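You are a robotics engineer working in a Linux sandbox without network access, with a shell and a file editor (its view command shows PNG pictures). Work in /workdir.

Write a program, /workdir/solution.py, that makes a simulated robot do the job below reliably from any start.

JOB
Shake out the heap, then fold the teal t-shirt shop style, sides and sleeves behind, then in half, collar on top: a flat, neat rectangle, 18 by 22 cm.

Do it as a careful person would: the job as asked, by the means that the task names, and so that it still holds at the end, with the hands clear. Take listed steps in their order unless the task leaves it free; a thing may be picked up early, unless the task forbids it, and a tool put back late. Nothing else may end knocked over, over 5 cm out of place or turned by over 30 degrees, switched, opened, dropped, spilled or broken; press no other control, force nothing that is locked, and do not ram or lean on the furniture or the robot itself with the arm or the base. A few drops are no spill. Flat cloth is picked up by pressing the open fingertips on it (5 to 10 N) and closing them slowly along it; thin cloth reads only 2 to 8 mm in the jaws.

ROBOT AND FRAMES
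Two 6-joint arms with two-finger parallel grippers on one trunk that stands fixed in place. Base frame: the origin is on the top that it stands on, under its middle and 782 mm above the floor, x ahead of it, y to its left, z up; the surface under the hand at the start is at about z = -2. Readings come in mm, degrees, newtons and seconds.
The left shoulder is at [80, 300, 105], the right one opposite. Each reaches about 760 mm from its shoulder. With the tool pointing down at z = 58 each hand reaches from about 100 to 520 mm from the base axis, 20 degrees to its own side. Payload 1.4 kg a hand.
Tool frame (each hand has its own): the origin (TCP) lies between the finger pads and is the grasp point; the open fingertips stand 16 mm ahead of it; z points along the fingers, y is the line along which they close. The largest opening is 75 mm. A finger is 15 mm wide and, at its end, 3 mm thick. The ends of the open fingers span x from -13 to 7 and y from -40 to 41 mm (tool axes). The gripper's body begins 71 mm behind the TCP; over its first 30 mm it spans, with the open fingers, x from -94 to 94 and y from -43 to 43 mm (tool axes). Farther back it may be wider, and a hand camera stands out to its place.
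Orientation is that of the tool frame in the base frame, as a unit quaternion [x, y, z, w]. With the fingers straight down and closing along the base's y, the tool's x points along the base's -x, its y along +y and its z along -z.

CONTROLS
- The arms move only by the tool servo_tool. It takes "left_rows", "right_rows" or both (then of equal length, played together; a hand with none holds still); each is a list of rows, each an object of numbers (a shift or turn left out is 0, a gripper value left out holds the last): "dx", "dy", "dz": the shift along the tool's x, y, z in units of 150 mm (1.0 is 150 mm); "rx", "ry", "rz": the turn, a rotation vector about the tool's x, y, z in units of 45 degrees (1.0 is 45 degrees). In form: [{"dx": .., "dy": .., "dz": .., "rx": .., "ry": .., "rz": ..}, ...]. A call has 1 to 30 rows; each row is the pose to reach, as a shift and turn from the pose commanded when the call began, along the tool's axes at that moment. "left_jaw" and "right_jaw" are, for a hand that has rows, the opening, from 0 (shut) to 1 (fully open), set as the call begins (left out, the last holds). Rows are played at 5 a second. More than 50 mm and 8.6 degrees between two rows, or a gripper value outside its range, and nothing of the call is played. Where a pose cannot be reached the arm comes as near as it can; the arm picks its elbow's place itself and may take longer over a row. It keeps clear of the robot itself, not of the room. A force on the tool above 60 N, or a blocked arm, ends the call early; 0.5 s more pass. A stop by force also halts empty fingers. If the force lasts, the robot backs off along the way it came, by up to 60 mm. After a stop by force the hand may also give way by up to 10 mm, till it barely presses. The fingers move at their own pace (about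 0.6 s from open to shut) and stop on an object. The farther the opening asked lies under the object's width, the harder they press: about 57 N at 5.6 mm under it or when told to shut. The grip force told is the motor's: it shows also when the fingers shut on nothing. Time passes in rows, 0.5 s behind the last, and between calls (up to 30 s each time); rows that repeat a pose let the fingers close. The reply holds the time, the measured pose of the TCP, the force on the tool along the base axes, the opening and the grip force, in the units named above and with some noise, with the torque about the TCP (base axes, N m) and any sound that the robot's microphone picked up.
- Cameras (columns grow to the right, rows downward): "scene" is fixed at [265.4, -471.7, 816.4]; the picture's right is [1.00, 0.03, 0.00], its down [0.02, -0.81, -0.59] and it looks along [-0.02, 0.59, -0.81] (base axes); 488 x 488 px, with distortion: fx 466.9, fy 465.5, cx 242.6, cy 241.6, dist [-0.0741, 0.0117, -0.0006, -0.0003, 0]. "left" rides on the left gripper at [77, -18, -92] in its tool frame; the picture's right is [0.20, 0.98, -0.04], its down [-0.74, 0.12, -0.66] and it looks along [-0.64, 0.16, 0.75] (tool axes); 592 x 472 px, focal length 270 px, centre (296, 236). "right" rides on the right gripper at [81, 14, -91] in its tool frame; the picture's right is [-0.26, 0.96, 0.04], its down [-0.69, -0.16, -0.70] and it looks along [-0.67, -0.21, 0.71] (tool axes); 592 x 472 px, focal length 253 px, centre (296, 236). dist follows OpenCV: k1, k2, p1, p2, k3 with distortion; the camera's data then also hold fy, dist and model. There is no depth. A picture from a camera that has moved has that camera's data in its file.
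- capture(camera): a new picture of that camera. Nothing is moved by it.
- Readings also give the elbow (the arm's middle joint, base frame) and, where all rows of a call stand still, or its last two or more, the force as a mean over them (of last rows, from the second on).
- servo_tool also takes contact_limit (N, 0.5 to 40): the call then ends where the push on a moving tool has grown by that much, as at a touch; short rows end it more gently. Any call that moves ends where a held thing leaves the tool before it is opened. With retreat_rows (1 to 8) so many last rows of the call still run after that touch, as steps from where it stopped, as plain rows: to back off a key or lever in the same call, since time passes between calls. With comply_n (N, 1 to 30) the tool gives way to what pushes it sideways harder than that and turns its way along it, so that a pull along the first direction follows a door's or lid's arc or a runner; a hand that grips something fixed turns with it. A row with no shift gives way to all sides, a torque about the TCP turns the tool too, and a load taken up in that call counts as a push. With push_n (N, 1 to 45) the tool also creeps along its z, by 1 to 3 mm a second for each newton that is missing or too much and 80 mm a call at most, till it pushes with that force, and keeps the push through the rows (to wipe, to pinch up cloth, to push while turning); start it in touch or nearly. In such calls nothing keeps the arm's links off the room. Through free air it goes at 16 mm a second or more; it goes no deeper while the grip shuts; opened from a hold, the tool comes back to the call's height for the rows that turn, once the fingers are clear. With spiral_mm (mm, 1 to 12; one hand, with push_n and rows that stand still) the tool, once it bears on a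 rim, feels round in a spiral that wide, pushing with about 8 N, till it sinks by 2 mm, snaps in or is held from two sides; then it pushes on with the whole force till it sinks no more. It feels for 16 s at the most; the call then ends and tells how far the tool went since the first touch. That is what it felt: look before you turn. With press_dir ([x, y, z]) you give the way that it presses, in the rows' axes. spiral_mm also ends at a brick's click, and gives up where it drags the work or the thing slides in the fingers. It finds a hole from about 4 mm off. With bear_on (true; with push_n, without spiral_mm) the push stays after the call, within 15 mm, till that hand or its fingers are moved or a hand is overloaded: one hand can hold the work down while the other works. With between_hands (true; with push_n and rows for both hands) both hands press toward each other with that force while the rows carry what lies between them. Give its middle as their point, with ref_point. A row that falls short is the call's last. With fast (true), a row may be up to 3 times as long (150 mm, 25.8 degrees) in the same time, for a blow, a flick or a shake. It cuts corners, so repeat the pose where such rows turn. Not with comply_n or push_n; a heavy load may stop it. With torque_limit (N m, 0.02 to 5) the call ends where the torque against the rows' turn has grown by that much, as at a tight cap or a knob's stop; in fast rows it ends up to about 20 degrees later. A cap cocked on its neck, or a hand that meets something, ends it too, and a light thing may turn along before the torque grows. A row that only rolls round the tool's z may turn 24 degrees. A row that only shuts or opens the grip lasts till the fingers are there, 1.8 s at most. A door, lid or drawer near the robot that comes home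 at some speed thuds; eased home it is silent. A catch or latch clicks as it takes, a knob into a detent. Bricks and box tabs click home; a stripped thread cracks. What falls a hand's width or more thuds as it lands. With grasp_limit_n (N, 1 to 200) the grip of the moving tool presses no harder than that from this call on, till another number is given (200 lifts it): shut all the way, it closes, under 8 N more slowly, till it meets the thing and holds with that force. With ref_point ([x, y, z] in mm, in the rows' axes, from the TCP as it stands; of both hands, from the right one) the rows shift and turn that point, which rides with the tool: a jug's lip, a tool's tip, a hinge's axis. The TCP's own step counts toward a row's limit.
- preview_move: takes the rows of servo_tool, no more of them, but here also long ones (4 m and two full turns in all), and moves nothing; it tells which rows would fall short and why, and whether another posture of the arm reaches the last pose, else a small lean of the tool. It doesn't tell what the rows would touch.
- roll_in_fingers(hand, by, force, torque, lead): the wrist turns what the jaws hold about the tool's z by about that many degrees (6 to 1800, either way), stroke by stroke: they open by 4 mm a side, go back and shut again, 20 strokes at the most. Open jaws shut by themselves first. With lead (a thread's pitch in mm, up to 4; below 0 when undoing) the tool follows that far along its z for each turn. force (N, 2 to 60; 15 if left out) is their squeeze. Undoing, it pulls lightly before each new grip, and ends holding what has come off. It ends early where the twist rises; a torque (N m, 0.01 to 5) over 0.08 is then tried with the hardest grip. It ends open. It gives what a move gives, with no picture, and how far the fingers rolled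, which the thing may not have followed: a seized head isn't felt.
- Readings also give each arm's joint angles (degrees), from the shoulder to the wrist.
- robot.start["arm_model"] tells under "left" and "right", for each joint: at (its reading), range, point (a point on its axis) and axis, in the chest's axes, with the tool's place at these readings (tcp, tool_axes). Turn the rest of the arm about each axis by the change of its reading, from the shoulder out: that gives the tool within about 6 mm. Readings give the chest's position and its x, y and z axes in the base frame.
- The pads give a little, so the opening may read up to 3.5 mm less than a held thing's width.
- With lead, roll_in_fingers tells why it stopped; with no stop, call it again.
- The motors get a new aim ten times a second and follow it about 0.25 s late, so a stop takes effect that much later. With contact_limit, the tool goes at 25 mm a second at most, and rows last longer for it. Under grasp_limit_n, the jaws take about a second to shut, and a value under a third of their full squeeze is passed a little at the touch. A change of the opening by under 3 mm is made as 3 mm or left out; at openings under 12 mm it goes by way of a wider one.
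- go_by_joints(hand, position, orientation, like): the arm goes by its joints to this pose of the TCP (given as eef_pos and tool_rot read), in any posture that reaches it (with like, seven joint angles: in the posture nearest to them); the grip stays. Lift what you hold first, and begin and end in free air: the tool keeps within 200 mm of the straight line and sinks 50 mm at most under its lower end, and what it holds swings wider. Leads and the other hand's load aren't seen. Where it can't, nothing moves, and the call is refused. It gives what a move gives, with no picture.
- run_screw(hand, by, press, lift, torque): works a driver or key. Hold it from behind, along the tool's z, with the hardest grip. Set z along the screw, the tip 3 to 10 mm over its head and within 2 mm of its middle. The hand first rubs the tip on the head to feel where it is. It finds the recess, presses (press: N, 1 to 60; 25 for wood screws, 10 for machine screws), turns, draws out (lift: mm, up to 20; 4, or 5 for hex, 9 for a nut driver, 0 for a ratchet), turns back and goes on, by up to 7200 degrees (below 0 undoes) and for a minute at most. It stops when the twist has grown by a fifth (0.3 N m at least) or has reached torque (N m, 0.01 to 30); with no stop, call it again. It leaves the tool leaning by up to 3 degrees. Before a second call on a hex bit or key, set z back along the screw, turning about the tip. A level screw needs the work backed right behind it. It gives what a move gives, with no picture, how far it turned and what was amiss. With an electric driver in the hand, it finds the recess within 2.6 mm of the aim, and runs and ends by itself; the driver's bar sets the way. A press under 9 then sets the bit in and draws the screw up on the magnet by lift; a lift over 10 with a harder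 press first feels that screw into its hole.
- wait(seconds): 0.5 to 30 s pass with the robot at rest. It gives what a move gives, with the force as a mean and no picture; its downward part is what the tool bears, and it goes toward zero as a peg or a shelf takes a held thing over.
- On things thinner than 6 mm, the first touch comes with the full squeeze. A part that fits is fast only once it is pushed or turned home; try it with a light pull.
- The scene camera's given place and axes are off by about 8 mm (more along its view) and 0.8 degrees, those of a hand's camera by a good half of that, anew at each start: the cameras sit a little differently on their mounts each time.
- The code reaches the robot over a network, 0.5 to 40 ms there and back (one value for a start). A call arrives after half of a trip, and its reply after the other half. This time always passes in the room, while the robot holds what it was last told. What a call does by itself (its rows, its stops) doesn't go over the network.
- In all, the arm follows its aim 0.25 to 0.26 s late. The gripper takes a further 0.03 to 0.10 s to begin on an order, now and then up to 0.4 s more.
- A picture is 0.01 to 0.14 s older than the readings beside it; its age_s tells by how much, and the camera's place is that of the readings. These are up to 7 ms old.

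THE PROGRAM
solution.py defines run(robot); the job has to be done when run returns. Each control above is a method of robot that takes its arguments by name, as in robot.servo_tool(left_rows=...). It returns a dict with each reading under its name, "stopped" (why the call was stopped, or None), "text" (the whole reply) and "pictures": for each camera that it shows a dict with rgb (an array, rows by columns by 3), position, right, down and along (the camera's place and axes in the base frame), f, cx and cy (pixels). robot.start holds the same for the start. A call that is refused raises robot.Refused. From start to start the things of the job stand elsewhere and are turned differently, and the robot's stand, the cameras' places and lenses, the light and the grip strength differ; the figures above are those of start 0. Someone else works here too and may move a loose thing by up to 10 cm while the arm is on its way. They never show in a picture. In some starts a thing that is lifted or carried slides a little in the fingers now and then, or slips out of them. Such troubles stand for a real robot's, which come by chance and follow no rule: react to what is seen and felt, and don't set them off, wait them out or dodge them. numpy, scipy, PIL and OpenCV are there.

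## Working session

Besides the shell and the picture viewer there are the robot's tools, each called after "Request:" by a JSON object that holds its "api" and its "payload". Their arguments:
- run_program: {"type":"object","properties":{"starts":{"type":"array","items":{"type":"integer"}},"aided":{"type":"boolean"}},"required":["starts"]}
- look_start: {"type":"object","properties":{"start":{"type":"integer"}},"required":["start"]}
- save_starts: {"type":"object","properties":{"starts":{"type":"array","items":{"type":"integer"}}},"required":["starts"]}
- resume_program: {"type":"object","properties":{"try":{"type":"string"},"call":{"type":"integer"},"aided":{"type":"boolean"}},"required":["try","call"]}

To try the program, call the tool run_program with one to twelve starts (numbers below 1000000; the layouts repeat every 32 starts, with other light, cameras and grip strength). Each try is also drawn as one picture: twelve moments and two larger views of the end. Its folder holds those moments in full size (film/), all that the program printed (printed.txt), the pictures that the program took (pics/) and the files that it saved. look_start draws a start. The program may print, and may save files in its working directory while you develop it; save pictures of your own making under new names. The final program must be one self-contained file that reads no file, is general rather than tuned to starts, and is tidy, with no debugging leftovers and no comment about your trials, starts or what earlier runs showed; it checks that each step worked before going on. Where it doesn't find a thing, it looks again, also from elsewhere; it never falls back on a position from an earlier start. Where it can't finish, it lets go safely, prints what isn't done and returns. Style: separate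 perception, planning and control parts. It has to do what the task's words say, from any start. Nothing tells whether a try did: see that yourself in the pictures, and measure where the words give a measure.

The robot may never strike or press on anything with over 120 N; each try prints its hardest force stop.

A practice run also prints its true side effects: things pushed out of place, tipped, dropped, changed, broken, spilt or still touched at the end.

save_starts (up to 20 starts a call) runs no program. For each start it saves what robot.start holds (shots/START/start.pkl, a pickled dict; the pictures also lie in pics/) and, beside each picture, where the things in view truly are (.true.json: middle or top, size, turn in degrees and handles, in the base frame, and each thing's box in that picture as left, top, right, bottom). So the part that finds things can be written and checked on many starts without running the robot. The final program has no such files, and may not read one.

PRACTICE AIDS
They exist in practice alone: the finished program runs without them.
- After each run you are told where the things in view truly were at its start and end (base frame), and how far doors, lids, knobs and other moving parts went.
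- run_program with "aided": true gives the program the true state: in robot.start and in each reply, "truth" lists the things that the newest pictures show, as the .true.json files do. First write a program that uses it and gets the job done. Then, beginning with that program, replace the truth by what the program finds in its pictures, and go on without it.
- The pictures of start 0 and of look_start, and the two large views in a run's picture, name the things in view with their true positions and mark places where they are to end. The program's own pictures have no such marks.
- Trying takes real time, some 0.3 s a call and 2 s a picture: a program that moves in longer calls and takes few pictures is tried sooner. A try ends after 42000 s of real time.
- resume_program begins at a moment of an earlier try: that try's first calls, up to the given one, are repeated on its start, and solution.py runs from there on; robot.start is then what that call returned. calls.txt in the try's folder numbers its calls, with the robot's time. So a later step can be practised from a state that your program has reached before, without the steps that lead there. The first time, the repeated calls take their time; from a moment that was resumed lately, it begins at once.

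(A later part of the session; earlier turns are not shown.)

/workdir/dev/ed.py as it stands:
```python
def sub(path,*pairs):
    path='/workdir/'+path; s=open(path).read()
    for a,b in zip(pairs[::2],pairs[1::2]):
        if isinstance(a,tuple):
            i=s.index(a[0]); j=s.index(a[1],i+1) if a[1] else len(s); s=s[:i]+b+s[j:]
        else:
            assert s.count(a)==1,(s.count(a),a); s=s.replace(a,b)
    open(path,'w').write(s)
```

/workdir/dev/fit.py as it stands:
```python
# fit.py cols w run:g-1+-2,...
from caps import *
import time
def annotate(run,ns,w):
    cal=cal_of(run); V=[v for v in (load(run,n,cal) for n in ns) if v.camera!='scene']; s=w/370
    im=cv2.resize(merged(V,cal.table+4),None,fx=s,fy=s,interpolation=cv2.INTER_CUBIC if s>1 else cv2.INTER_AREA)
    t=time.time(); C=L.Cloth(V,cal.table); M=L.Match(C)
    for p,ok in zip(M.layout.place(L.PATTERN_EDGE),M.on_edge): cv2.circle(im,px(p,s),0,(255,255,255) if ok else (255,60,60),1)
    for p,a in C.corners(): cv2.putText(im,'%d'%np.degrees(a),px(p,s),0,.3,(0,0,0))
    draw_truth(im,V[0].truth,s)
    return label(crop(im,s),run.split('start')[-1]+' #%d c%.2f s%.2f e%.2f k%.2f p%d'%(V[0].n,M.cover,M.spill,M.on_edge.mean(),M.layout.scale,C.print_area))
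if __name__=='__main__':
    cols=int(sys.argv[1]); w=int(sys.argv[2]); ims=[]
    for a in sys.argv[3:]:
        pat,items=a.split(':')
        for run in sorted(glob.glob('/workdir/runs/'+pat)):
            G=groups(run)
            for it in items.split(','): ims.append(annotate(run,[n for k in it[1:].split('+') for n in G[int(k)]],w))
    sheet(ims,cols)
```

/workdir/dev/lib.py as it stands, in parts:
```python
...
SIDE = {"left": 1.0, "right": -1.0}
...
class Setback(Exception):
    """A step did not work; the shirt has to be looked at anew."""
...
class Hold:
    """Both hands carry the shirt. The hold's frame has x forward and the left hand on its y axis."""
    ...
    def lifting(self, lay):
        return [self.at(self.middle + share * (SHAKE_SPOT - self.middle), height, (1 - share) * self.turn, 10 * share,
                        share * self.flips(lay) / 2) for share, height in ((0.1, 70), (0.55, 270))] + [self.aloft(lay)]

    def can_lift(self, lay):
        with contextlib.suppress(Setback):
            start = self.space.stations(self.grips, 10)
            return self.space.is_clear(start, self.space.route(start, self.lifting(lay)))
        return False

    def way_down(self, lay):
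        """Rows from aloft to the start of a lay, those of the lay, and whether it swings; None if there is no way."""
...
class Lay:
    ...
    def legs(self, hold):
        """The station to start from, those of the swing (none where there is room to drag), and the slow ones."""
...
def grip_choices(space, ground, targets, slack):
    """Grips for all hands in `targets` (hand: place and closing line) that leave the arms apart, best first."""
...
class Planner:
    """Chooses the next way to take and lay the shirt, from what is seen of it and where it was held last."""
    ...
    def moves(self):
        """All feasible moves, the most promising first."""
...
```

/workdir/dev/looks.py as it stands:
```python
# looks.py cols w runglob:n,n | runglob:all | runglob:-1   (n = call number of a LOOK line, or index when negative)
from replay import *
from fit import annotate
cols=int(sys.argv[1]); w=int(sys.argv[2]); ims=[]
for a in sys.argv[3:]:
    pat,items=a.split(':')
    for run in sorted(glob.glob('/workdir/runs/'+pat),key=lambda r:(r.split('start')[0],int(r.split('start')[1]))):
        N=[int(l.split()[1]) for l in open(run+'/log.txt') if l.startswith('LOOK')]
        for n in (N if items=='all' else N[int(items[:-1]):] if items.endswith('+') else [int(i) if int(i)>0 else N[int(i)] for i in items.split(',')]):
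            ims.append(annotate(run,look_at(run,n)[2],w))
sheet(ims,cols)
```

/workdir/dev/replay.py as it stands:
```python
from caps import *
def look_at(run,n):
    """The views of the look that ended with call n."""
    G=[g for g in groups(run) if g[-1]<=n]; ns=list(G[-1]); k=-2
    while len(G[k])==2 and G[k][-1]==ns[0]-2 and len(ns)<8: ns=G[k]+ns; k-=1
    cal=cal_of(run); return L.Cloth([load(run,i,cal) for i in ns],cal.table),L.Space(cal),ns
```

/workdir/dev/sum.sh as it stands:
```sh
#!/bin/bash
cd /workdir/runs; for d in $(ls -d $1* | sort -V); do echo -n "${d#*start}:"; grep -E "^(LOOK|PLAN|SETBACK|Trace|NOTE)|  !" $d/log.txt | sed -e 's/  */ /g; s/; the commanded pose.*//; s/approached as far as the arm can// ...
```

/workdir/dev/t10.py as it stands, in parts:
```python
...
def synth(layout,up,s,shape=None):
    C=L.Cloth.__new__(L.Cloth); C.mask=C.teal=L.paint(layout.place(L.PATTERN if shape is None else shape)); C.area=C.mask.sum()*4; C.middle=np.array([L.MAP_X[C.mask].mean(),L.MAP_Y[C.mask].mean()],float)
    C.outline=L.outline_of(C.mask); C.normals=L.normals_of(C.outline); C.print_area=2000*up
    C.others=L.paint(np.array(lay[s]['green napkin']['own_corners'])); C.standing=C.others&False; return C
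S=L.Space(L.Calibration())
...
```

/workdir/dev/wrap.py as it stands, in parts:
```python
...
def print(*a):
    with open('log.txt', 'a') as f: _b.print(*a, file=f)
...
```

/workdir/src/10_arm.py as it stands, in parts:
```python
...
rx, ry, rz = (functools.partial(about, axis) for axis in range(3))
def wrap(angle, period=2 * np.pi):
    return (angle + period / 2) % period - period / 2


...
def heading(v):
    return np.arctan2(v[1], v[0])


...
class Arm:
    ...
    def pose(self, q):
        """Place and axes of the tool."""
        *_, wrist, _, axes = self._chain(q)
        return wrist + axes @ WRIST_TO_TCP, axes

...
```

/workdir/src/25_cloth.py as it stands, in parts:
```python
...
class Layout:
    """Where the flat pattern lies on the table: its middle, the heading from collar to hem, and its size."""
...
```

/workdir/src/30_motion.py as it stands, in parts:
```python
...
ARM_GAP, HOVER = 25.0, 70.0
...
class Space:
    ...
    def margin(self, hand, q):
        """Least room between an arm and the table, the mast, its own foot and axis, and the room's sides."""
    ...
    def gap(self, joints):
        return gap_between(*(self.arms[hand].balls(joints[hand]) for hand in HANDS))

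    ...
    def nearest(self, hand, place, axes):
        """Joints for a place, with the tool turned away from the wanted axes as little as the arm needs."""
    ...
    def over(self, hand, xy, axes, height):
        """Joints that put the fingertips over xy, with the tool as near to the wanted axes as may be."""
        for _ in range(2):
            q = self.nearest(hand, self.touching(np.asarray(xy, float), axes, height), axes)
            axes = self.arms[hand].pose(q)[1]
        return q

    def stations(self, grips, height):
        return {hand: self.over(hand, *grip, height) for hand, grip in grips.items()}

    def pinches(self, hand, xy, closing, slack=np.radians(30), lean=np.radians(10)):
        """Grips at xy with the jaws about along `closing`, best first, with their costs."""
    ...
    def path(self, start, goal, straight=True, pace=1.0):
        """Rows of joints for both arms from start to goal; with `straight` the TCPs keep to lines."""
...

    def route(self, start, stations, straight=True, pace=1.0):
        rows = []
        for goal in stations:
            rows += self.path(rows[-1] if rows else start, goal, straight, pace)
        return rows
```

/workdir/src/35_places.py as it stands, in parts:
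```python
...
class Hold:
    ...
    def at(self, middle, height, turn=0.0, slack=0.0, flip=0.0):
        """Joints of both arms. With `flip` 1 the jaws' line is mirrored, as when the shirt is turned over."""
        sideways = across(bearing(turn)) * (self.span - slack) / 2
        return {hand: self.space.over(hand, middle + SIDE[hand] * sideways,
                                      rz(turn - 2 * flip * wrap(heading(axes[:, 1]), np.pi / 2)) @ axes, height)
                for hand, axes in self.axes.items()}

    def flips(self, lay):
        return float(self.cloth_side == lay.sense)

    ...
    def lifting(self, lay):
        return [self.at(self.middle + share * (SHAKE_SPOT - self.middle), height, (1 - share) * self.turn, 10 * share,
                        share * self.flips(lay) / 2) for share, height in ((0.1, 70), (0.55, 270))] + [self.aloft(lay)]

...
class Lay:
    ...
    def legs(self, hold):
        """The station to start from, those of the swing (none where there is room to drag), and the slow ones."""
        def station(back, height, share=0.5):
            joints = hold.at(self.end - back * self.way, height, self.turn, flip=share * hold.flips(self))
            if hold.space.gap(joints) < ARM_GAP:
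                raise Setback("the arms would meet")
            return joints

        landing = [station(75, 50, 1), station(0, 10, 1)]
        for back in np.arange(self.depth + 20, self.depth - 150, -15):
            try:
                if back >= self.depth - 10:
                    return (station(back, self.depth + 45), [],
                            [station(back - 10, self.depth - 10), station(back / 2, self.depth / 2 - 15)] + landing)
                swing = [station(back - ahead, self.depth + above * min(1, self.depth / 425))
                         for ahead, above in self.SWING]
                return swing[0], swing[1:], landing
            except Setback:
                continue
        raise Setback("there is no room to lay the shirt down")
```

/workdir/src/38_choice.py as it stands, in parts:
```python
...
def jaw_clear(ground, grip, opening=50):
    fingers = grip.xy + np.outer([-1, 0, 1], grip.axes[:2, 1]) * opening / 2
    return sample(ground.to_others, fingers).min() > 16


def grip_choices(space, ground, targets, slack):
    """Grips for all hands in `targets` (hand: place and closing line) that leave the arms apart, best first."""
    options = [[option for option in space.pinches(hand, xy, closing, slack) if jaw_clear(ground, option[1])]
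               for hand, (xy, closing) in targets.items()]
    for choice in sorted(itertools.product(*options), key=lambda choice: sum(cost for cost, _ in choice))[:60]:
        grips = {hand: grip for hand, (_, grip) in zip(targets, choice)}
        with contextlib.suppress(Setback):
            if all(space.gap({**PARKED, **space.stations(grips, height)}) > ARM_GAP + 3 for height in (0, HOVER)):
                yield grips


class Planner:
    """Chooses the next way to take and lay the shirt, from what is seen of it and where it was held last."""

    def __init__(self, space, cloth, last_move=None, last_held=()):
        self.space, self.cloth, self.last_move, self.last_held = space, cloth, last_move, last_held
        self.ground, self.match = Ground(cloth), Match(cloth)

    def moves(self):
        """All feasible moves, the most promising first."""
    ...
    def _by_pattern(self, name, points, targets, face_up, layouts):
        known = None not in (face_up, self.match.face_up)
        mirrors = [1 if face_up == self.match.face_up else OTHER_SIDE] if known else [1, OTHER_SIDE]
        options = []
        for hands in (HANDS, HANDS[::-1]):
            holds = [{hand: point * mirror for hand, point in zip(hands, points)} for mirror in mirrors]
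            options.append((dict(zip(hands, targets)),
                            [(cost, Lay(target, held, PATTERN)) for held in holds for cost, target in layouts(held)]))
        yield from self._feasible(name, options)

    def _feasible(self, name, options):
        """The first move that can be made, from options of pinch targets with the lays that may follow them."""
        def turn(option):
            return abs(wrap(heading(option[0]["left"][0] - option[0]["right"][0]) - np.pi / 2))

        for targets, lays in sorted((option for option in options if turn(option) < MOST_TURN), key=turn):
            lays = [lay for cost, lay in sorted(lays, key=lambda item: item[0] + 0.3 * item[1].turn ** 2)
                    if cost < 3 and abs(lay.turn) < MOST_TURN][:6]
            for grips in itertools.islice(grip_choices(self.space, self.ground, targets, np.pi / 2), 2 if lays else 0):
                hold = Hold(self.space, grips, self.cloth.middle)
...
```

```bash
cd /workdir/dev && cat > why.py <<'E'
from t10 import *
import itertools
def worst(S,start,rows):
    r=min(rows,key=lambda r:min(S.gap(r)-25,*[S.margin(h,r[h])+6 for h in L.HANDS])); return 'gap %d'%S.gap(r),[(int(S.margin(h,r[h])),S.arms[h].pose(r[h])[0].astype(int).tolist()) for h in L.HANDS]
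def explain(C,last=None,S=S,count=3):
    orig=L.Planner._feasible; n=[0]
    def f(self,name,options):
        n[0]+=1
        for targets,lays in options if n[0]<=count else []:
            t=np.degrees(L.wrap(L.heading(targets['left'][0]-targets['right'][0])-np.pi/2))
            if abs(t)>112: continue
            ls=[(c,l) for c,l in sorted(lays,key=lambda i:i[0]+.3*i[1].turn**2) if abs(l.turn)<L.MOST_TURN][:3]
            G=list(itertools.islice(L.grip_choices(S,self.ground,targets,np.pi/2),1))
            print(name,'t%d'%t,[v[0].astype(int).tolist() for v in targets.values()],'costs',[round(float(c),1) for c,l in ls],'grips',len(G),end=' ')
            if G and ls:
                h=L.Hold(S,G[0],C.middle); print([(h.can_lift(l),bool(h.way_down(l))) for c,l in ls],end=' '); l=ls[0][1]
                try:
                    st=S.stations(G[0],10); a,b,c=l.legs(h); print(worst(S,st,S.route(st,h.lifting(l)+[a]+b+c)),end='')
                except L.Setback as e: print(e,end='')
            print()
        return orig(self,name,options)
    L.Planner._feasible=f; print('->',next(L.Planner(S,C,last).moves()).name); L.Planner._feasible=orig
if __name__=='__main__':
    explain(synth(L.Layout((350,20),0),0,6),'hem')
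    explain(synth(L.Layout((360,-20),np.radians(170)),1,1),'shoulders')
    explain(replay.look_at(f'/workdir/runs/016_start12',149)[0])
    explain(synth(L.Layout((350,20),np.radians(200)),0,6),'hem',count=9)
E
python3 why.py
```

```text
shoulders t0 [[184, 136], [184, -97]] costs [0.3, 0.7, 0.8] grips 1 [(False, False), (False, True), (False, True)] the arms would meet
shoulders t0 [[184, 136], [184, -97]] costs [0.8, 0.8, 0.9] grips 1 [(False, False), (False, False), (False, False)] ('gap 84', [(-17, [212, 136, 162]), (29, [212, -98, 162])])
hem t0 [[552, 164], [553, -123]] costs [0.3, 0.7, 0.8] grips 0 
-> corners
hem t-10 [[134, -125], [185, 157]] costs [0.3, 0.7, 0.7] grips 1 [(False, False), (False, True), (False, True)] ('gap 122', [(-10, [217, 162, 162]), (-27, [178, -127, 162])])
hem t-10 [[134, -125], [185, 157]] costs [1.0, 1.0, 1.1] grips 1 [(False, True), (False, True), (False, True)] ('gap 102', [(-10, [216, 162, 162]), (-25, [178, -128, 162])])
shoulders t-10 [[501, -163], [543, 64]] costs [0.3, 0.7, 0.7] grips 0 
-> corners
shoulders t20 [[513, 20], [441, 207]] costs [0.8, 0.8, 0.9] grips 1 [(True, False), (True, False), (True, False)] there is no room to lay the shirt down
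hem t9 [[173, -112], [135, 102]] costs [0.2, 0.7, 0.7] grips 0 
side t91 [[173, -112], [488, -106]] costs [0.7, 0.7, 1.1] grips 0 
side t-88 [[173, -112], [488, -106]] costs [1.1, 1.3, 1.6] grips 1 [(False, True), (False, True), (False, True)] ('gap 131', [(57, [454, -12, 149]), (-33, [186, -142, 149])])
-> shoulders
shoulders t19 [[544, -33], [464, 187]] costs [] grips 0 
shoulders t19 [[544, -33], [464, 187]] costs [1.8] grips 0 
hem t20 [[207, -184], [108, 85]] costs [] grips 1 
side t-53 [[108, 85], [354, 266]] costs [1.1, 1.3, 1.6] grips 1 [(False, True), (False, False), (False, False)] ('gap 240', [(36, [315, 209, 381]), (-24, [246, -85, 379])])
side t93 [[207, -184], [512, -165]] costs [1.3, 1.8, 1.5] grips 0 
side t-86 [[207, -184], [512, -165]] costs [0.8, 0.8, 1.2] grips 0 
hem t20 [[207, -184], [108, 85]] costs [2.0] grips 1 [(False, False)] the arms would meet
shoulders t19 [[544, -33], [464, 187]] costs [1.1, 1.2, 1.1] grips 0 
side t-53 [[108, 85], [354, 266]] costs [0.9, 0.8, 0.9] grips 1 [(False, False), (False, False), (False, False)] ('gap 240', [(36, [315, 209, 381]), (-24, [246, -85, 379])])
side t93 [[207, -184], [512, -165]] costs [1.0, 1.1, 1.2] grips 0 
side t-86 [[207, -184], [512, -165]] costs [0.9, 0.8, 0.9] grips 0 
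-> heap
```

```bash
cd /workdir/dev && python3 - <<'E'
from ed import sub
sub('src/30_motion.py',('    def route(',None),'''    def detour(self, start, goal, straight, pace, depth=3):
        """A path that is bent, where an arm would be cramped on it, by turning the tool."""
        rows = self.path(start, goal, straight, pace)
        room = [min(self.margin(hand, row[hand]) for hand in goal) for row in rows[:-1]]
        if depth and min(room, default=0) < -4:
            with contextlib.suppress(Setback):
                worst = rows[np.argmin(room)]
                via = {hand: self.nearest(hand, *self.arms[hand].pose(worst[hand])) for hand in goal}
                return (self.detour(start, via, straight, pace, depth - 1)
                        + self.detour({**start, **via}, goal, straight, pace, depth - 1))
        return rows

    def route(self, start, stations, straight=True, pace=1.0):
        rows = []
        for goal in stations:
            rows += self.detour(rows[-1] if rows else start, goal, straight, pace)
        return rows


''')
sub('src/35_places.py',('        return {hand: self.space.over(hand, middle + SIDE','    def flips'),'''        for apart in np.radians([0, 8, 16, 24, 32]):
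            joints = {hand: self.space.over(hand, middle + SIDE[hand] * sideways, rz(turn) @ rx(-SIDE[hand] * apart)
                                            @ rz(-2 * flip * wrap(heading(axes[:, 1]), np.pi / 2)) @ axes, height)
                      for hand, axes in self.axes.items()}
            if self.space.gap(joints) > ARM_GAP + 3:
                return joints
        raise Setback("the arms would meet")

''',('            joints = hold.at(self.end','        landing ='),'''            return hold.at(self.end - back * self.way, height, self.turn, flip=share * hold.flips(self))

''','((0.1, 70), (0.55, 270))','((0.2, 70), (0.5, 160), (0.8, 280))')
sub('src/38_choice.py',('    options = [[option for option in space.pinches','class Planner'),'''    options = []
    for hand, (xy, closing) in targets.items():
        options.append([])
        for lean in np.radians([10, 30]):
            for cost, grip in space.pinches(hand, xy, closing, slack, lean):
                with contextlib.suppress(Setback):
                    if jaw_clear(ground, grip):
                        balls = [space.arms[hand].balls(space.over(hand, *grip, height)) for height in (0, HOVER)]
                        options[-1].append((cost + 2 * lean, grip, balls))
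    for choice in sorted(itertools.product(*options), key=lambda choice: sum(option[0] for option in choice)):
        _, grips, balls = zip(*choice)
        if len(grips) == 1 or min(map(gap_between, *balls)) > ARM_GAP + 3:
            yield dict(zip(targets, grips))


''')
E
cd .. && ./build.sh dev/exp6.py && cd dev && python3 t10.py | head -16
```

```text
rec 1 131 | shoulders t-64>0 [350   0] 0 (0s)
rec 1 180 | shoulders t20>0 [350   0] 0 (0s)
rec 11 92 | shoulders t-36>0 [350   0] 0 (0s)
rec 12 125 | hem t-14>0~ [350  10] 0 (1s)
rec 12 149 | shoulders t20>20 [360  30] 200 (0s) | hem t20>0~ [350  10] 0 (1s)
rec 7 173 | shoulders t92>20 [360  30] 200 (1s) | hem t20>0~ [350   0] 0 (1s)
rec 13 128 | side t-74>73~ [370  10] 180 (1s) | hem t0>0~ [350   0] 0 (1s)
rec 10 90 | side t53>-66~ [350 130] 220 (1s) | hem t39>0~ [340   0] 0 (1s)
rec 6 136 | shoulders t-86>20 [360  30] 200 (0s) | hem t20>0~ [350   0] 0 (1s)
rec 7 27 | heap
rec 2 27 | heap
rec 6 27 | heap
up0   0 | shoulders t0>0 [350   0] 0 (0s)
up1   0 | corners t32>0 [370   0] 180 (5s)
up0 200 | side t-53>-66~ [350 130] 220 (1s) | hem t39>0~ [350   0] 0 (1s)
up0 160 | side t54>76~ [ 350 -100] 150 (1s) | hem t-29>0~ [350   0] 0 (1s)
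```

Request:
{"api": "run_program", "payload": {"starts": [0,1,2,3,6,7,9,10,11,12,13,14], "aided": true}}

```text
start 0: the program ran to its end; ended at 433 s after 339 calls; force stops 0; side effects: none; picture: runs/018_start0/film.png
truly, at the start (base frame, mm): teal t-shirt middle [277.0, 259.0, 21.0], its own corners (two of the hem, then the upper outer ends) [[252.0, 240.0, -1.0], [235.0, 181.0, -1.0], [240.0, 177.0, 15.0], [284.0, 305.0, -1.0]], the middle of its top edge [174.0, 226.0, 2.0], 23% lying open; green napkin middle [525.0, -191.0, -2.0], its own corners [[655.0, -331.0, -2.0], [666.0, -71.0, -2.0], [404.0, -56.0, -2.0], [392.0, -316.0, -2.0]], 100% lying open; bean bowl middle [726.0, 133.0, 23.0], turned 103.0 degrees; wind-up lantern middle [793.0, -297.0, 73.0], turned 144.0 degrees; lemon half middle [746.0, -131.0, 14.0], turned 91.0 degrees
truly, at the end (base frame, mm): teal t-shirt middle [482.0, 40.0, 18.0], its own corners (two of the hem, then the upper outer ends) [[595.0, 124.0, 2.0], [570.0, -56.0, 16.0], [458.0, 16.0, 19.0], [422.0, 71.0, 27.0]], the middle of its top edge [571.0, 77.0, 19.0], 33% lying open; lantern crank middle [764.0, -276.0, 184.0], turned to 0.0 degrees (shut 0.0, open 360.0); green napkin middle [269.0, 51.0, 4.0], its own corners [[262.0, 180.0, -2.0], [275.0, 31.0, -2.0], [275.0, 53.0, 10.0], [296.0, 192.0, -2.0]], 38% lying open; bean bowl middle [726.0, 133.0, 23.0], turned 103.0 degrees
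truly, parts that move: coffee mill crank turns from 0 (shut) to 360 (open) degrees: 0 at the start, 0 to 0 on the way, 0 at the end; lantern crank turns from 0 (shut) to 360 (open) degrees: 0 at the start, 0 to 0 on the way, 0 at the end; lantern switch turns from 0 (shut) to 60 (open) degrees: 0 at the start, 0 to 0 on the way, 0 at the end; coffee mill drawer slides from 0 (shut) to 75 (open) mm: 0 at the start, 0 to 0 on the way, 0 at the end

start 1: the program ran to its end; ended at 417 s after 293 calls; force stops 0; side effects: none; picture: runs/018_start1/film.png
truly, at the start (base frame, mm): teal t-shirt middle [324.0, 247.0, 24.0], its own corners (two of the hem, then the upper outer ends) [[328.0, 249.0, -2.0], [381.0, 272.0, -2.0], [389.0, 260.0, 8.0], [287.0, 219.0, -3.0]], the middle of its top edge [417.0, 190.0, -2.0], 23% lying open; green napkin middle [570.0, -225.0, -3.0], its own corners [[695.0, -370.0, -3.0], [715.0, -111.0, -3.0], [453.0, -86.0, -3.0], [433.0, -346.0, -3.0]], 100% lying open; lantern switch middle [726.0, -332.0, 28.0], turned to 0.0 degrees (shut 0.0, open 60.0); wind-up lantern middle [759.0, -394.0, 71.0], turned -152.0 degrees; bean bowl middle [761.0, 119.0, 22.0], turned 103.0 degrees; lemon half middle [791.0, -159.0, 12.0], turned 131.0 degrees
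truly, at the end (base frame, mm): teal t-shirt middle [296.0, 28.0, 3.0], its own corners (two of the hem, then the upper outer ends) [[309.0, 135.0, -2.0], [334.0, 269.0, 2.0], [547.0, -6.0, 3.0], [99.0, -137.0, 2.0]], the middle of its top edge [347.0, -151.0, 1.0], 80% lying open; green napkin middle [327.0, -97.0, -1.0], its own corners [[446.0, -228.0, -3.0], [369.0, 21.0, -3.0], [245.0, 10.0, -3.0], [283.0, -107.0, -3.0]], 61% lying open; lantern crank middle [727.0, -410.0, 183.0], turned to 0.0 degrees (shut 0.0, open 360.0); lantern switch middle [726.0, -332.0, 28.0], turned to 0.0 degrees (shut 0.0, open 60.0)
truly, parts that move: lantern switch turns from 0 (shut) to 60 (open) degrees: 0 at the start, 0 to 0 on the way, 0 at the end; lantern crank turns from 0 (shut) to 360 (open) degrees: 0 at the start, 0 to 0 on the way, 0 at the end; coffee mill crank turns from 0 (shut) to 360 (open) degrees: 0 at the start, 0 to 0 on the way, 0 at the end; coffee mill drawer slides from 0 (shut) to 75 (open) mm: 0 at the start, 0 to 0 on the way, 0 at the end

start 2: the program ran to its end; ended at 239 s after 272 calls; force stops 0; side effects: none; picture: runs/018_start2/film.png
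truly, at the start (base frame, mm): teal t-shirt middle [396.0, 361.0, 18.0], its own corners (two of the hem, then the upper outer ends) [[415.0, 347.0, -5.0], [486.0, 334.0, -5.0], [455.0, 443.0, 19.0], [291.0, 367.0, -5.0]], the middle of its top edge [455.0, 271.0, -2.0], 26% lying open; green napkin middle [628.0, -136.0, -6.0], its own corners [[768.0, -265.0, -6.0], [759.0, -5.0, -6.0], [496.0, -11.0, -6.0], [505.0, -271.0, -6.0]], 100% lying open; bean bowl middle [799.0, 189.0, 19.0], turned 99.0 degrees
truly, at the end (base frame, mm): teal t-shirt middle [386.0, 330.0, 12.0], its own corners (two of the hem, then the upper outer ends) [[422.0, 339.0, -5.0], [499.0, 339.0, -5.0], [522.0, 352.0, -5.0], [225.0, 297.0, -5.0]], the middle of its top edge [412.0, 182.0, -3.0], 39% lying open

start 3: the program ran to its end; ended at 205 s after 177 calls; force stops 0; side effects: none; picture: runs/018_start3/film.png
truly, at the start (base frame, mm): teal t-shirt middle [401.0, 243.0, 26.0], its own corners (two of the hem, then the upper outer ends) [[421.0, 250.0, 1.0], [451.0, 286.0, 28.0], [434.0, 326.0, 0.0], [367.0, 203.0, 0.0]], the middle of its top edge [345.0, 316.0, 5.0], 20% lying open; green napkin middle [671.0, -177.0, -1.0], its own corners [[808.0, -311.0, -1.0], [807.0, -51.0, 0.0], [544.0, -48.0, -1.0], [545.0, -309.0, 0.0]], 100% lying open
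truly, at the end (base frame, mm): teal t-shirt middle [476.0, -4.0, 12.0], its own corners (two of the hem, then the upper outer ends) [[578.0, 126.0, 2.0], [570.0, -118.0, 18.0], [488.0, -72.0, 4.0], [434.0, 78.0, 13.0]], the middle of its top edge [578.0, -3.0, 14.0], 36% lying open; green napkin middle [668.0, -183.0, -1.0], its own corners [[813.0, -308.0, -1.0], [795.0, -48.0, 0.0], [532.0, -64.0, -1.0], [550.0, -323.0, 0.0]], 100% lying open
truly, parts that move: lantern switch turns from 0 (shut) to 60 (open) degrees: 0 at the start, 0 to 0 on the way, 0 at the end; lantern crank turns from 0 (shut) to 360 (open) degrees: 0 at the start, 0 to 0 on the way, 0 at the end; coffee mill crank turns from 0 (shut) to 360 (open) degrees: 0 at the start, 0 to 0 on the way, 0 at the end

start 6: the program ran to its end; ended at 188 s after 244 calls; force stops 0; side effects: none; picture: runs/018_start6/film.png
truly, at the start (base frame, mm): teal t-shirt middle [214.0, 314.0, 20.0], its own corners (two of the hem, then the upper outer ends) [[226.0, 295.0, -5.0], [264.0, 343.0, -5.0], [290.0, 379.0, -4.0], [190.0, 230.0, -5.0]], the middle of its top edge [317.0, 319.0, -4.0], 24% lying open; green napkin middle [523.0, -138.0, -6.0], its own corners [[668.0, -263.0, -6.0], [651.0, -4.0, -6.0], [388.0, -17.0, -6.0], [405.0, -277.0, -6.0]], 100% lying open; bean bowl middle [649.0, 182.0, 19.0], turned 117.0 degrees; lantern switch middle [767.0, -152.0, 26.0], turned to 0.0 degrees (shut 0.0, open 60.0); lemon half middle [741.0, -49.0, 10.0], turned 141.0 degrees; wind-up lantern middle [823.0, -194.0, 69.0], turned -126.0 degrees
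truly, at the end (base frame, mm): teal t-shirt middle [220.0, 292.0, 12.0], its own corners (two of the hem, then the upper outer ends) [[231.0, 297.0, -5.0], [263.0, 346.0, -5.0], [296.0, 383.0, -1.0], [201.0, 218.0, 0.0]], the middle of its top edge [345.0, 290.0, -4.0], 30% lying open; green napkin middle [523.0, -138.0, -6.0], its own corners [[668.0, -263.0, -6.0], [651.0, -4.0, -6.0], [388.0, -17.0, -6.0], [405.0, -277.0, -6.0]], 100% lying open
truly, parts that move: lantern switch turns from 0 (shut) to 60 (open) degrees: 0 at the start, 0 to 0 on the way, 0 at the end; lantern crank turns from 0 (shut) to 360 (open) degrees: 0 at the start, 0 to 0 on the way, 0 at the end; coffee mill crank turns from 0 (shut) to 360 (open) degrees: 0 at the start, 0 to 0 on the way, 0 at the end

start 7: the program ran to its end; ended at 346 s after 244 calls; force stops 0; side effects: table napkin was pushed out of place; picture: runs/018_start7/film.png
truly, at the start (base frame, mm): teal t-shirt middle [313.0, 367.0, 21.0], its own corners (two of the hem, then the upper outer ends) [[386.0, 407.0, 0.0], [336.0, 466.0, 0.0], [310.0, 435.0, -1.0], [386.0, 275.0, -1.0]], the middle of its top edge [200.0, 370.0, 7.0], 24% lying open; green napkin middle [588.0, -117.0, -1.0], its own corners [[736.0, -239.0, -1.0], [712.0, 21.0, -1.0], [450.0, 0.0, -1.0], [474.0, -259.0, -1.0]], 100% lying open; bean bowl middle [716.0, 269.0, 24.0], turned 49.0 degrees
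truly, at the end (base frame, mm): teal t-shirt middle [319.0, 31.0, 10.0], its own corners (two of the hem, then the upper outer ends) [[463.0, 161.0, 0.0], [501.0, -99.0, 1.0], [263.0, 7.0, 23.0], [243.0, 123.0, 3.0]], the middle of its top edge [158.0, 18.0, 12.0], 55% lying open; bean bowl middle [716.0, 269.0, 24.0], turned 49.0 degrees; lantern crank middle [843.0, -201.0, 185.0], turned to 0.0 degrees (shut 0.0, open 360.0); coffee mill crank middle [852.0, 184.0, 197.0], turned to 0.0 degrees (shut 0.0, open 360.0); green napkin middle [214.0, 6.0, 3.0], its own corners [[280.0, -27.0, -1.0], [235.0, -31.0, 10.0], [203.0, 89.0, 0.0], [236.0, -71.0, -1.0]], 24% lying open
truly, parts that move: coffee mill crank turns from 0 (shut) to 360 (open) degrees: 0 at the start, 0 to 0 on the way, 0 at the end; lantern crank turns from 0 (shut) to 360 (open) degrees: 0 at the start, 0 to 0 on the way, 0 at the end; lantern switch turns from 0 (shut) to 60 (open) degrees: 0 at the start, 0 to 0 on the way, 0 at the end; coffee mill drawer slides from 0 (shut) to 75 (open) mm: 0 at the start, 0 to 0 on the way, 0 at the end

start 9: the program ran to its end; ended at 449 s after 303 calls; force stops 0; side effects: none; picture: runs/018_start9/film.png
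truly, at the start (base frame, mm): teal t-shirt middle [332.0, 241.0, 27.0], its own corners (two of the hem, then the upper outer ends) [[389.0, 195.0, -3.0], [362.0, 229.0, -4.0], [299.0, 266.0, -4.0], [419.0, 223.0, -3.0]], the middle of its top edge [343.0, 362.0, -3.0], 20% lying open; green napkin middle [476.0, -303.0, -4.0], its own corners [[594.0, -453.0, -4.0], [625.0, -194.0, -4.0], [364.0, -160.0, -4.0], [334.0, -418.0, -4.0]], 100% lying open; lemon half middle [709.0, -255.0, 11.0], turned 47.0 degrees; lantern crank middle [730.0, -475.0, 181.0], turned to 0.0 degrees (shut 0.0, open 360.0); bean bowl middle [682.0, 70.0, 21.0], turned 54.0 degrees; lantern switch middle [768.0, -407.0, 27.0], turned to 0.0 degrees (shut 0.0, open 60.0); wind-up lantern middle [765.0, -477.0, 70.0], turned 177.0 degrees
truly, at the end (base frame, mm): teal t-shirt middle [328.0, 77.0, 4.0], its own corners (two of the hem, then the upper outer ends) [[125.0, 107.0, 21.0], [197.0, -32.0, -3.0], [348.0, 2.0, -4.0], [427.0, 269.0, 17.0]], the middle of its top edge [506.0, 97.0, -3.0], 72% lying open; green napkin middle [476.0, -303.0, -4.0], its own corners [[594.0, -453.0, -4.0], [625.0, -194.0, -4.0], [364.0, -160.0, -4.0], [334.0, -418.0, -4.0]], 100% lying open
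truly, parts that move: lantern crank turns from 0 (shut) to 360 (open) degrees: 0 at the start, 0 to 0 on the way, 0 at the end; lantern switch turns from 0 (shut) to 60 (open) degrees: 0 at the start, 0 to 0 on the way, 0 at the end; coffee mill crank turns from 0 (shut) to 360 (open) degrees: 0 at the start, 0 to 0 on the way, 0 at the end; coffee mill drawer slides from 0 (shut) to 75 (open) mm: 0 at the start, 0 to 0 on the way, 0 at the end

start 10: the program ran to its end; ended at 207 s after 222 calls; force stops 0; side effects: none; picture: runs/018_start10/film.png
truly, at the start (base frame, mm): teal t-shirt middle [325.0, 268.0, 28.0], its own corners (two of the hem, then the upper outer ends) [[389.0, 312.0, 21.0], [311.0, 338.0, 18.0], [316.0, 348.0, 0.0], [387.0, 307.0, 0.0]], the middle of its top edge [318.0, 276.0, 2.0], 19% lying open; green napkin middle [490.0, -224.0, 0.0], its own corners [[612.0, -371.0, 0.0], [637.0, -112.0, 0.0], [375.0, -83.0, 0.0], [350.0, -342.0, 0.0]], 100% lying open; lantern crank middle [676.0, -331.0, 186.0], turned to 0.0 degrees (shut 0.0, open 360.0); wind-up lantern middle [712.0, -329.0, 74.0], turned -178.0 degrees; lantern switch middle [709.0, -259.0, 31.0], turned to 0.0 degrees (shut 0.0, open 60.0); bean bowl middle [666.0, 114.0, 25.0], turned 114.0 degrees; lemon half middle [709.0, -154.0, 15.0], turned 131.0 degrees
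truly, at the end (base frame, mm): teal t-shirt middle [317.0, 244.0, 19.0], its own corners (two of the hem, then the upper outer ends) [[341.0, 319.0, 24.0], [164.0, 289.0, 4.0], [329.0, 343.0, 0.0], [442.0, 267.0, 0.0]], the middle of its top edge [340.0, 268.0, 2.0], 29% lying open; green napkin middle [490.0, -224.0, 0.0], its own corners [[612.0, -371.0, 0.0], [637.0, -112.0, 0.0], [375.0, -83.0, 0.0], [350.0, -342.0, 0.0]], 100% lying open; lantern crank middle [676.0, -331.0, 186.0], turned to 0.0 degrees (shut 0.0, open 360.0)
truly, parts that move: lantern crank turns from 0 (shut) to 360 (open) degrees: 0 at the start, 0 to 0 on the way, 0 at the end; lantern switch turns from 0 (shut) to 60 (open) degrees: 0 at the start, 0 to 0 on the way, 0 at the end

start 11: the program ran to its end; ended at 409 s after 290 calls; force stops 0; side effects: table napkin was pushed out of place; picture: runs/018_start11/film.png
truly, at the start (base frame, mm): teal t-shirt middle [344.0, 350.0, 25.0], its own corners (two of the hem, then the upper outer ends) [[373.0, 395.0, -4.0], [344.0, 379.0, -4.0], [315.0, 339.0, -5.0], [361.0, 417.0, -4.0]], the middle of its top edge [225.0, 345.0, -4.0], 20% lying open; green napkin middle [586.0, -187.0, -5.0], its own corners [[719.0, -324.0, -5.0], [725.0, -64.0, -5.0], [462.0, -55.0, -5.0], [456.0, -315.0, -5.0]], 100% lying open; bean bowl middle [710.0, 191.0, 20.0], turned 146.0 degrees; lantern crank middle [798.0, -237.0, 180.0], turned to 0.0 degrees (shut 0.0, open 360.0); wind-up lantern middle [828.0, -256.0, 69.0], turned 149.0 degrees
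truly, at the end (base frame, mm): teal t-shirt middle [389.0, 40.0, 9.0], its own corners (two of the hem, then the upper outer ends) [[523.0, 202.0, 19.0], [560.0, -50.0, 27.0], [369.0, -154.0, -3.0], [313.0, 234.0, -5.0]], the middle of its top edge [220.0, 17.0, 0.0], 67% lying open; green napkin middle [594.0, -118.0, 2.0], its own corners [[436.0, -127.0, -5.0], [564.0, -255.0, -3.0], [626.0, -22.0, -5.0], [557.0, -31.0, -5.0]], 46% lying open; lantern crank middle [798.0, -237.0, 180.0], turned to 0.0 degrees (shut 0.0, open 360.0); bean bowl middle [710.0, 191.0, 20.0], turned 146.0 degrees
truly, parts that move: lantern crank turns from 0 (shut) to 360 (open) degrees: 0 at the start, 0 to 0 on the way, 0 at the end; lantern switch turns from 0 (shut) to 60 (open) degrees: 0 at the start, 0 to 0 on the way, 0 at the end; coffee mill drawer slides from 0 (shut) to 75 (open) mm: 0 at the start, 0 to 0 on the way, 0 at the end; coffee mill crank turns from 0 (shut) to 360 (open) degrees: 0 at the start, 0 to 0 on the way, 0 at the end

start 12: the program ran to its end; ended at 185 s after 199 calls; force stops 0; side effects: none; picture: runs/018_start12/film.png
truly, at the start (base frame, mm): teal t-shirt middle [309.0, 220.0, 25.0], its own corners (two of the hem, then the upper outer ends) [[345.0, 162.0, -2.0], [339.0, 206.0, 15.0], [397.0, 235.0, -3.0], [229.0, 154.0, -3.0]], the middle of its top edge [340.0, 314.0, 3.0], 20% lying open; green napkin middle [542.0, -290.0, -3.0], its own corners [[666.0, -434.0, -3.0], [687.0, -175.0, -3.0], [425.0, -151.0, -3.0], [404.0, -410.0, -3.0]], 100% lying open; lemon half middle [773.0, -217.0, 13.0], turned 133.0 degrees; wind-up lantern middle [786.0, -384.0, 71.0], turned 118.0 degrees; bean bowl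 middle [704.0, 41.0, 22.0], turned 86.0 degrees; near right chair middle [580.0, 223.0, -257.0], turned -4.0 degrees
truly, at the end (base frame, mm): teal t-shirt middle [290.0, 178.0, 17.0], its own corners (two of the hem, then the upper outer ends) [[389.0, 164.0, -2.0], [351.0, 184.0, -2.0], [397.0, 262.0, 0.0], [192.0, 100.0, -3.0]], the middle of its top edge [294.0, 281.0, 7.0], 27% lying open; green napkin middle [542.0, -290.0, -3.0], its own corners [[666.0, -434.0, -3.0], [687.0, -175.0, -3.0], [425.0, -151.0, -3.0], [404.0, -410.0, -3.0]], 100% lying open; lantern crank middle [770.0, -353.0, 183.0], turned to 0.0 degrees (shut 0.0, open 360.0); bean bowl middle [704.0, 41.0, 22.0], turned 86.0 degrees
truly, parts that move: lantern crank turns from 0 (shut) to 360 (open) degrees: 0 at the start, 0 to 0 on the way, 0 at the end

start 13: the program ran to its end; ended at 228 s after 269 calls; force stops 0; side effects: none; picture: runs/018_start13/film.png
truly, at the start (base frame, mm): teal t-shirt middle [444.0, 301.0, 18.0], its own corners (two of the hem, then the upper outer ends) [[459.0, 311.0, -8.0], [412.0, 357.0, -8.0], [380.0, 383.0, 0.0], [521.0, 332.0, 5.0]], the middle of its top edge [485.0, 375.0, -6.0], 22% lying open; green napkin middle [673.0, -181.0, -9.0], its own corners [[810.0, -315.0, -9.0], [808.0, -54.0, -9.0], [545.0, -52.0, -9.0], [547.0, -312.0, -9.0]], 100% lying open
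truly, at the end (base frame, mm): teal t-shirt middle [386.0, 248.0, 8.0], its own corners (two of the hem, then the upper outer ends) [[339.0, 272.0, -8.0], [243.0, 255.0, -8.0], [341.0, 371.0, -1.0], [544.0, 233.0, 4.0]], the middle of its top edge [484.0, 359.0, -3.0], 37% lying open

start 14: the program ran to its end; ended at 415 s after 335 calls; force stops 0; side effects: none; picture: runs/018_start14/film.png
truly, at the start (base frame, mm): teal t-shirt middle [335.0, 335.0, 28.0], its own corners (two of the hem, then the upper outer ends) [[372.0, 317.0, 1.0], [373.0, 384.0, 1.0], [363.0, 411.0, 13.0], [341.0, 251.0, 1.0]], the middle of its top edge [389.0, 414.0, 2.0], 21% lying open; green napkin middle [621.0, -149.0, 0.0], its own corners [[757.0, -284.0, 0.0], [756.0, -23.0, 0.0], [493.0, -21.0, 0.0], [494.0, -281.0, 0.0]], 100% lying open; bean bowl middle [775.0, 125.0, 25.0], turned 67.0 degrees
truly, at the end (base frame, mm): teal t-shirt middle [468.0, 22.0, 14.0], its own corners (two of the hem, then the upper outer ends) [[523.0, 172.0, 3.0], [511.0, -120.0, 2.0], [537.0, 48.0, 3.0], [516.0, 0.0, 10.0]], the middle of its top edge [495.0, 2.0, 21.0], 35% lying open; green napkin middle [621.0, -149.0, 0.0], its own corners [[757.0, -284.0, 0.0], [756.0, -23.0, 0.0], [493.0, -21.0, 0.0], [494.0, -281.0, 0.0]], 100% lying open
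truly, parts that move: coffee mill crank turns from 0 (shut) to 360 (open) degrees: -0 at the start, -0 to -0 on the way, -0 at the end; lantern crank turns from 0 (shut) to 360 (open) degrees: 0 at the start, 0 to 0 on the way, 0 at the end
```

```bash
cd /workdir && dev/sum.sh 018
```

```text
0: #27[.24 N 341] heap #50[.38 N 98] end #68[.46 N 179] corners:200 #91[.78 T 9] shoulders(0.45,0):140 #114[.87 F 149] side:110 #143[.84 T 115] shoulders(0.70,1):0 |SETBACK the way is not clear carry_out/spread/let_go/move/follow| #171[.51 N 5] corners:210 #204[.79 T 117] shoulders(1.00,1):200 #233[.86 T 209] shoulders(0.70,1):200 #262[.90 T 207] hem:0 #285[.91 F 13] fold(low,7) #303[.70 F 4] fold(mid,3) #321[.56 N 14] half1 #339[.29 N 104]
1: #27[.22 N 1] heap #44[.22 N 331] end #61[.28 N 156] ends:160 #92[.41 N 24] corners:200 #120[.58 N 147] end #137[.27 N 82] ends:210 #160[.56 N 309] corners:200 #188[.53 N 116] hem:200 #210[.74 F 119] side:110 #230[.59 N 318] hem:200 | ! left hand out of reach, : row 1 (row 1: the arm can't take that pose from this posture; short by 0.0 mm and| |SETBACK a move ended early carry_out/spread/let_go/set_jaws/play| #266[.62 N 206] corners:160 #293[.85 F 110]
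2: #27[.34 N 86] heap |SETBACK the way is not clear carry_out/draw_out/move/follow| #49[.31 N 222] heap |SETBACK the way is not clear carry_out/draw_out/move/follow| #71[.32 N 224] heap |SETBACK the way is not clear carry_out/draw_out/move/follow| #93[.29 N 127] heap |SETBACK the way is not clear carry_out/draw_out/move/follow| #116[.30 N 347] heap |SETBACK the way is not clear carry_out/draw_out/move/follow| #138[.31 N 140] heap |SETBACK the way is not clear carry_out/draw_out/move/follow| #161[.33 N 352] heap |SETBACK the way is not clear carry_out/draw_out/move/follow| #183[.41 N 257] heap |SETBACK the way is not clear carry_out/draw_out/move/follow| #205[.41 N 91] heap |SETBACK the way is not clear carry_out/draw_out/move/follow| #227[.42 N 92] heap |SETBACK the way is not clear carry_out/draw_out/move/follow| #249[.47 N 241] heap |SETBACK the way is not clear carry_out/draw_out/move/follow| #272[.48 N 242]
3: #24[.20 N 26] heap #41[.28 N 5] end #58[.38 N 80] ends:160 #81[.75 T 205] shoulders(1.00,1):0 #103[.79 F 2] hem:0 #125[.92 F 359] fold(low,3) #142[.81 F 357] fold(mid,3) #159[.62 F 6] half2 #177[.33 N 3]
6: #27[.32 N 318] heap | ! left hand out of reach, : row 3 (row 3: the arm would meet the robot's body; short by 18.0 mm and 0.0 degre| |SETBACK a move ended early carry_out/pinch/move/follow/play| #47[.32 N 317] heap |SETBACK the way is not clear carry_out/draw_out/move/follow| #68[.30 N 209] heap |SETBACK the way is not clear carry_out/draw_out/move/follow| #89[.30 N 205] heap |SETBACK the way is not clear carry_out/draw_out/move/follow| #110[.27 N 43] heap |SETBACK the way is not clear carry_out/draw_out/move/follow| #131[.31 N 300] heap |SETBACK the way is not clear carry_out/draw_out/move/follow| #152[.28 N 135] heap |SETBACK the way is not clear carry_out/draw_out/move/follow|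 #173[.33 N 40] heap |SETBACK the way is not clear carry_out/draw_out/move/follow| #194[.35 N 317] heap |SETBACK the way is not clear carry_out/pinch/move/follow| #210[.34 N 47] heap |SETBACK the way is not clear carry_out/draw_out/move/follow| #231[.31 N 190] heap |SETBACK the way is not clear carry_out/pinch/travel| #244[.31 N 189]
7: #27[.36 N 24] heap #44[.23 N 181] end #61[.26 N 165] ends:220 #86[.62 N 320] corners:200 #108[.77 T 5] corners:180 |SETBACK the way is not clear carry_out/spread/let_go/move/follow| #135[.61 N 265] hem:200 #155[.89 F 201] side:180 #177[.79 T 204] shoulders(0.70,1):0 #203[.90 F 1] fold(low,7) #220[.82 F 1] fold(low,3) #237[.58 N 174] half2 |SETBACK the way is not clear fold/pinch/travel| #244[.58 N 174]
9: #24[.19 N 259] heap #41[.25 N 15] end #58[.39 N 198] ends:170 #81[.69 F 354] hem:0 #106[.92 T 358] shoulders(0.70,1):70 |SETBACK the way is not clear carry_out/spread/let_go/move/follow| #135[.91 T 67] shoulders(1.00,1):70 |SETBACK the way is not clear carry_out/spread/let_go/move/follow| #162[.90 T 72] shoulders(1.00,1):200 #187[.56 N 125] hem:200 #212[.79 T 286] side:220 | ! right hand out of reach, : row 21 (row 21: the arm would meet the other arm; short by 3.0 mm and 9.0 degree| |SETBACK a move ended early carry_out/spread/follow/play| | ! stopped (left hand): the arm was blocked (arm near the other arm)| #245[.23 N 142] corners:190 #276[.76 F 208] side:190 #303[.78 T 32]
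10: #24[.18 N 103] heap |SETBACK the way is not clear carry_out/draw_out/move/follow| #42[.19 N 200] heap |SETBACK the way is not clear carry_out/draw_out/move/follow| #60[.19 N 117] heap |SETBACK the way is not clear carry_out/draw_out/move/follow| #78[.20 N 120] heap |SETBACK the way is not clear carry_out/draw_out/move/follow| #96[.21 N 207] heap |SETBACK the way is not clear carry_out/draw_out/move/follow| #114[.21 N 76] heap |SETBACK the way is not clear carry_out/draw_out/move/follow| #132[.23 N 74] heap |SETBACK the way is not clear carry_out/draw_out/move/follow| #150[.25 N 88] heap |SETBACK the way is not clear carry_out/draw_out/move/follow| #168[.25 N 341] heap |SETBACK the way is not clear carry_out/draw_out/move/follow| #186[.27 N 266] heap |SETBACK the way is not clear carry_out/draw_out/move/follow| #204[.27 N 274] heap |SETBACK the way is not clear carry_out/draw_out/move/follow| #222[.28 N 274]
11: #27[.31 N 116] heap #51[.28 N 318] end #68[.41 N 261] corners:210 #104[.71 F 296] hem:0 #127[.89 T 84] side:180 |SETBACK the way is not clear carry_out/spread/let_go/move/follow| #158[.86 T 183] shoulders(0.70,1):200 #187[.92 T 193] hem:0 #208[.81 F 0] shoulders(0.70,0):200 #229[.81 T 192] hem:0 #248[.82 F 344] shoulders(1.00,1):200 #269[.76 T 197] hem:0 #290[.76 F 8]
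12: #24[.20 N 205] heap |SETBACK the way is not clear carry_out/draw_out/move/follow| #42[.21 N 323] heap |SETBACK the way is not clear carry_out/draw_out/move/follow| #62[.21 N 326] heap |SETBACK the way is not clear carry_out/draw_out/move/follow| #77[.22 N 40] heap |SETBACK the way is not clear carry_out/draw_out/move/follow| #92[.23 N 135] heap |SETBACK the way is not clear carry_out/draw_out/move/follow| #108[.24 N 136] heap |SETBACK the way is not clear carry_out/draw_out/move/follow| #123[.25 N 45] heap |SETBACK the way is not clear carry_out/draw_out/move/follow| #138[.27 N 226] heap |SETBACK the way is not clear carry_out/draw_out/move/follow| #153[.27 N 65] heap |SETBACK the way is not clear carry_out/draw_out/move/follow| #169[.27 N 65] heap |SETBACK the way is not clear carry_out/draw_out/move/follow| #184[.26 N 155] heap |SETBACK the way is not clear carry_out/draw_out/move/follow| #199[.27 N 157]
13: #27[.24 N 118] heap |SETBACK the way is not clear carry_out/draw_out/move/follow| #49[.24 N 126] heap |SETBACK the way is not clear carry_out/draw_out/move/follow| #71[.24 N 40] heap |SETBACK the way is not clear carry_out/draw_out/move/follow| #93[.25 N 41] heap |SETBACK the way is not clear carry_out/draw_out/move/follow| #114[.27 N 41] heap |SETBACK the way is not clear carry_out/draw_out/move/follow| #136[.28 N 39] heap |SETBACK the way is not clear carry_out/draw_out/move/follow| #158[.33 N 89] heap |SETBACK the way is not clear carry_out/draw_out/move/follow| #181[.33 N 65] heap |SETBACK the way is not clear carry_out/draw_out/move/follow| #203[.34 N 110] heap |SETBACK the way is not clear carry_out/draw_out/move/follow| #225[.35 N 111] heap |SETBACK the way is not clear carry_out/draw_out/move/follow| #247[.36 N 112] heap |SETBACK the way is not clear carry_out/draw_out/move/follow|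 #269[.38 N 109]
14: #27[.23 N 136] heap #44[.29 N 82] end #67[.36 N 67] ends:160 #97[.35 N 161] corners:180 #119[.33 N 176] corners:200 |SETBACK a place is out of reach carry_out/spread/shake/<genexpr>/aloft/at/over/nearest| #153[.25 N 6] corners:180 |SETBACK the way is not clear carry_out/spread/let_go/move/follow| #183[.58 N 325] corners:160 #206[.90 T 84] shoulders(0.45,1):0 #229[.52 N 7] corners:160 |SETBACK the way is not clear see/look/views_from/travel| #263[.71 T 101] shoulders(1.00,1):0 #284[.86 F 1] fold(mid,7) #301[.76 F 0] fold(mid,3) #318[.58 N 9] half1 #335[.38 N 183]
```

```bash
cd /workdir/dev && which gcc cc g++ clang tcc; python3 -c "import numba" 2>&1 | tail -1; python3 looks.py 5 300 018_start3:103,125,142,159,177 018_start0:262,285,303,321,339 018_start14:263,284,301,318,335 018_start7:155,177,203,220,237
```

```text
ModuleNotFoundError: No module named 'numba'which: no gcc in (/usr/local/sbin:/usr/local/bin:/usr/sbin:/usr/bin:/sbin:/bin)
which: no cc in (/usr/local/sbin:/usr/local/bin:/usr/sbin:/usr/bin:/sbin:/bin)
which: no g++ in (/usr/local/sbin:/usr/local/bin:/usr/sbin:/usr/bin:/sbin:/bin)
which: no clang in (/usr/local/sbin:/usr/local/bin:/usr/sbin:/usr/bin:/sbin:/bin)
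which: no tcc in (/usr/local/sbin:/usr/local/bin:/usr/sbin:/usr/bin:/sbin:/bin)
```

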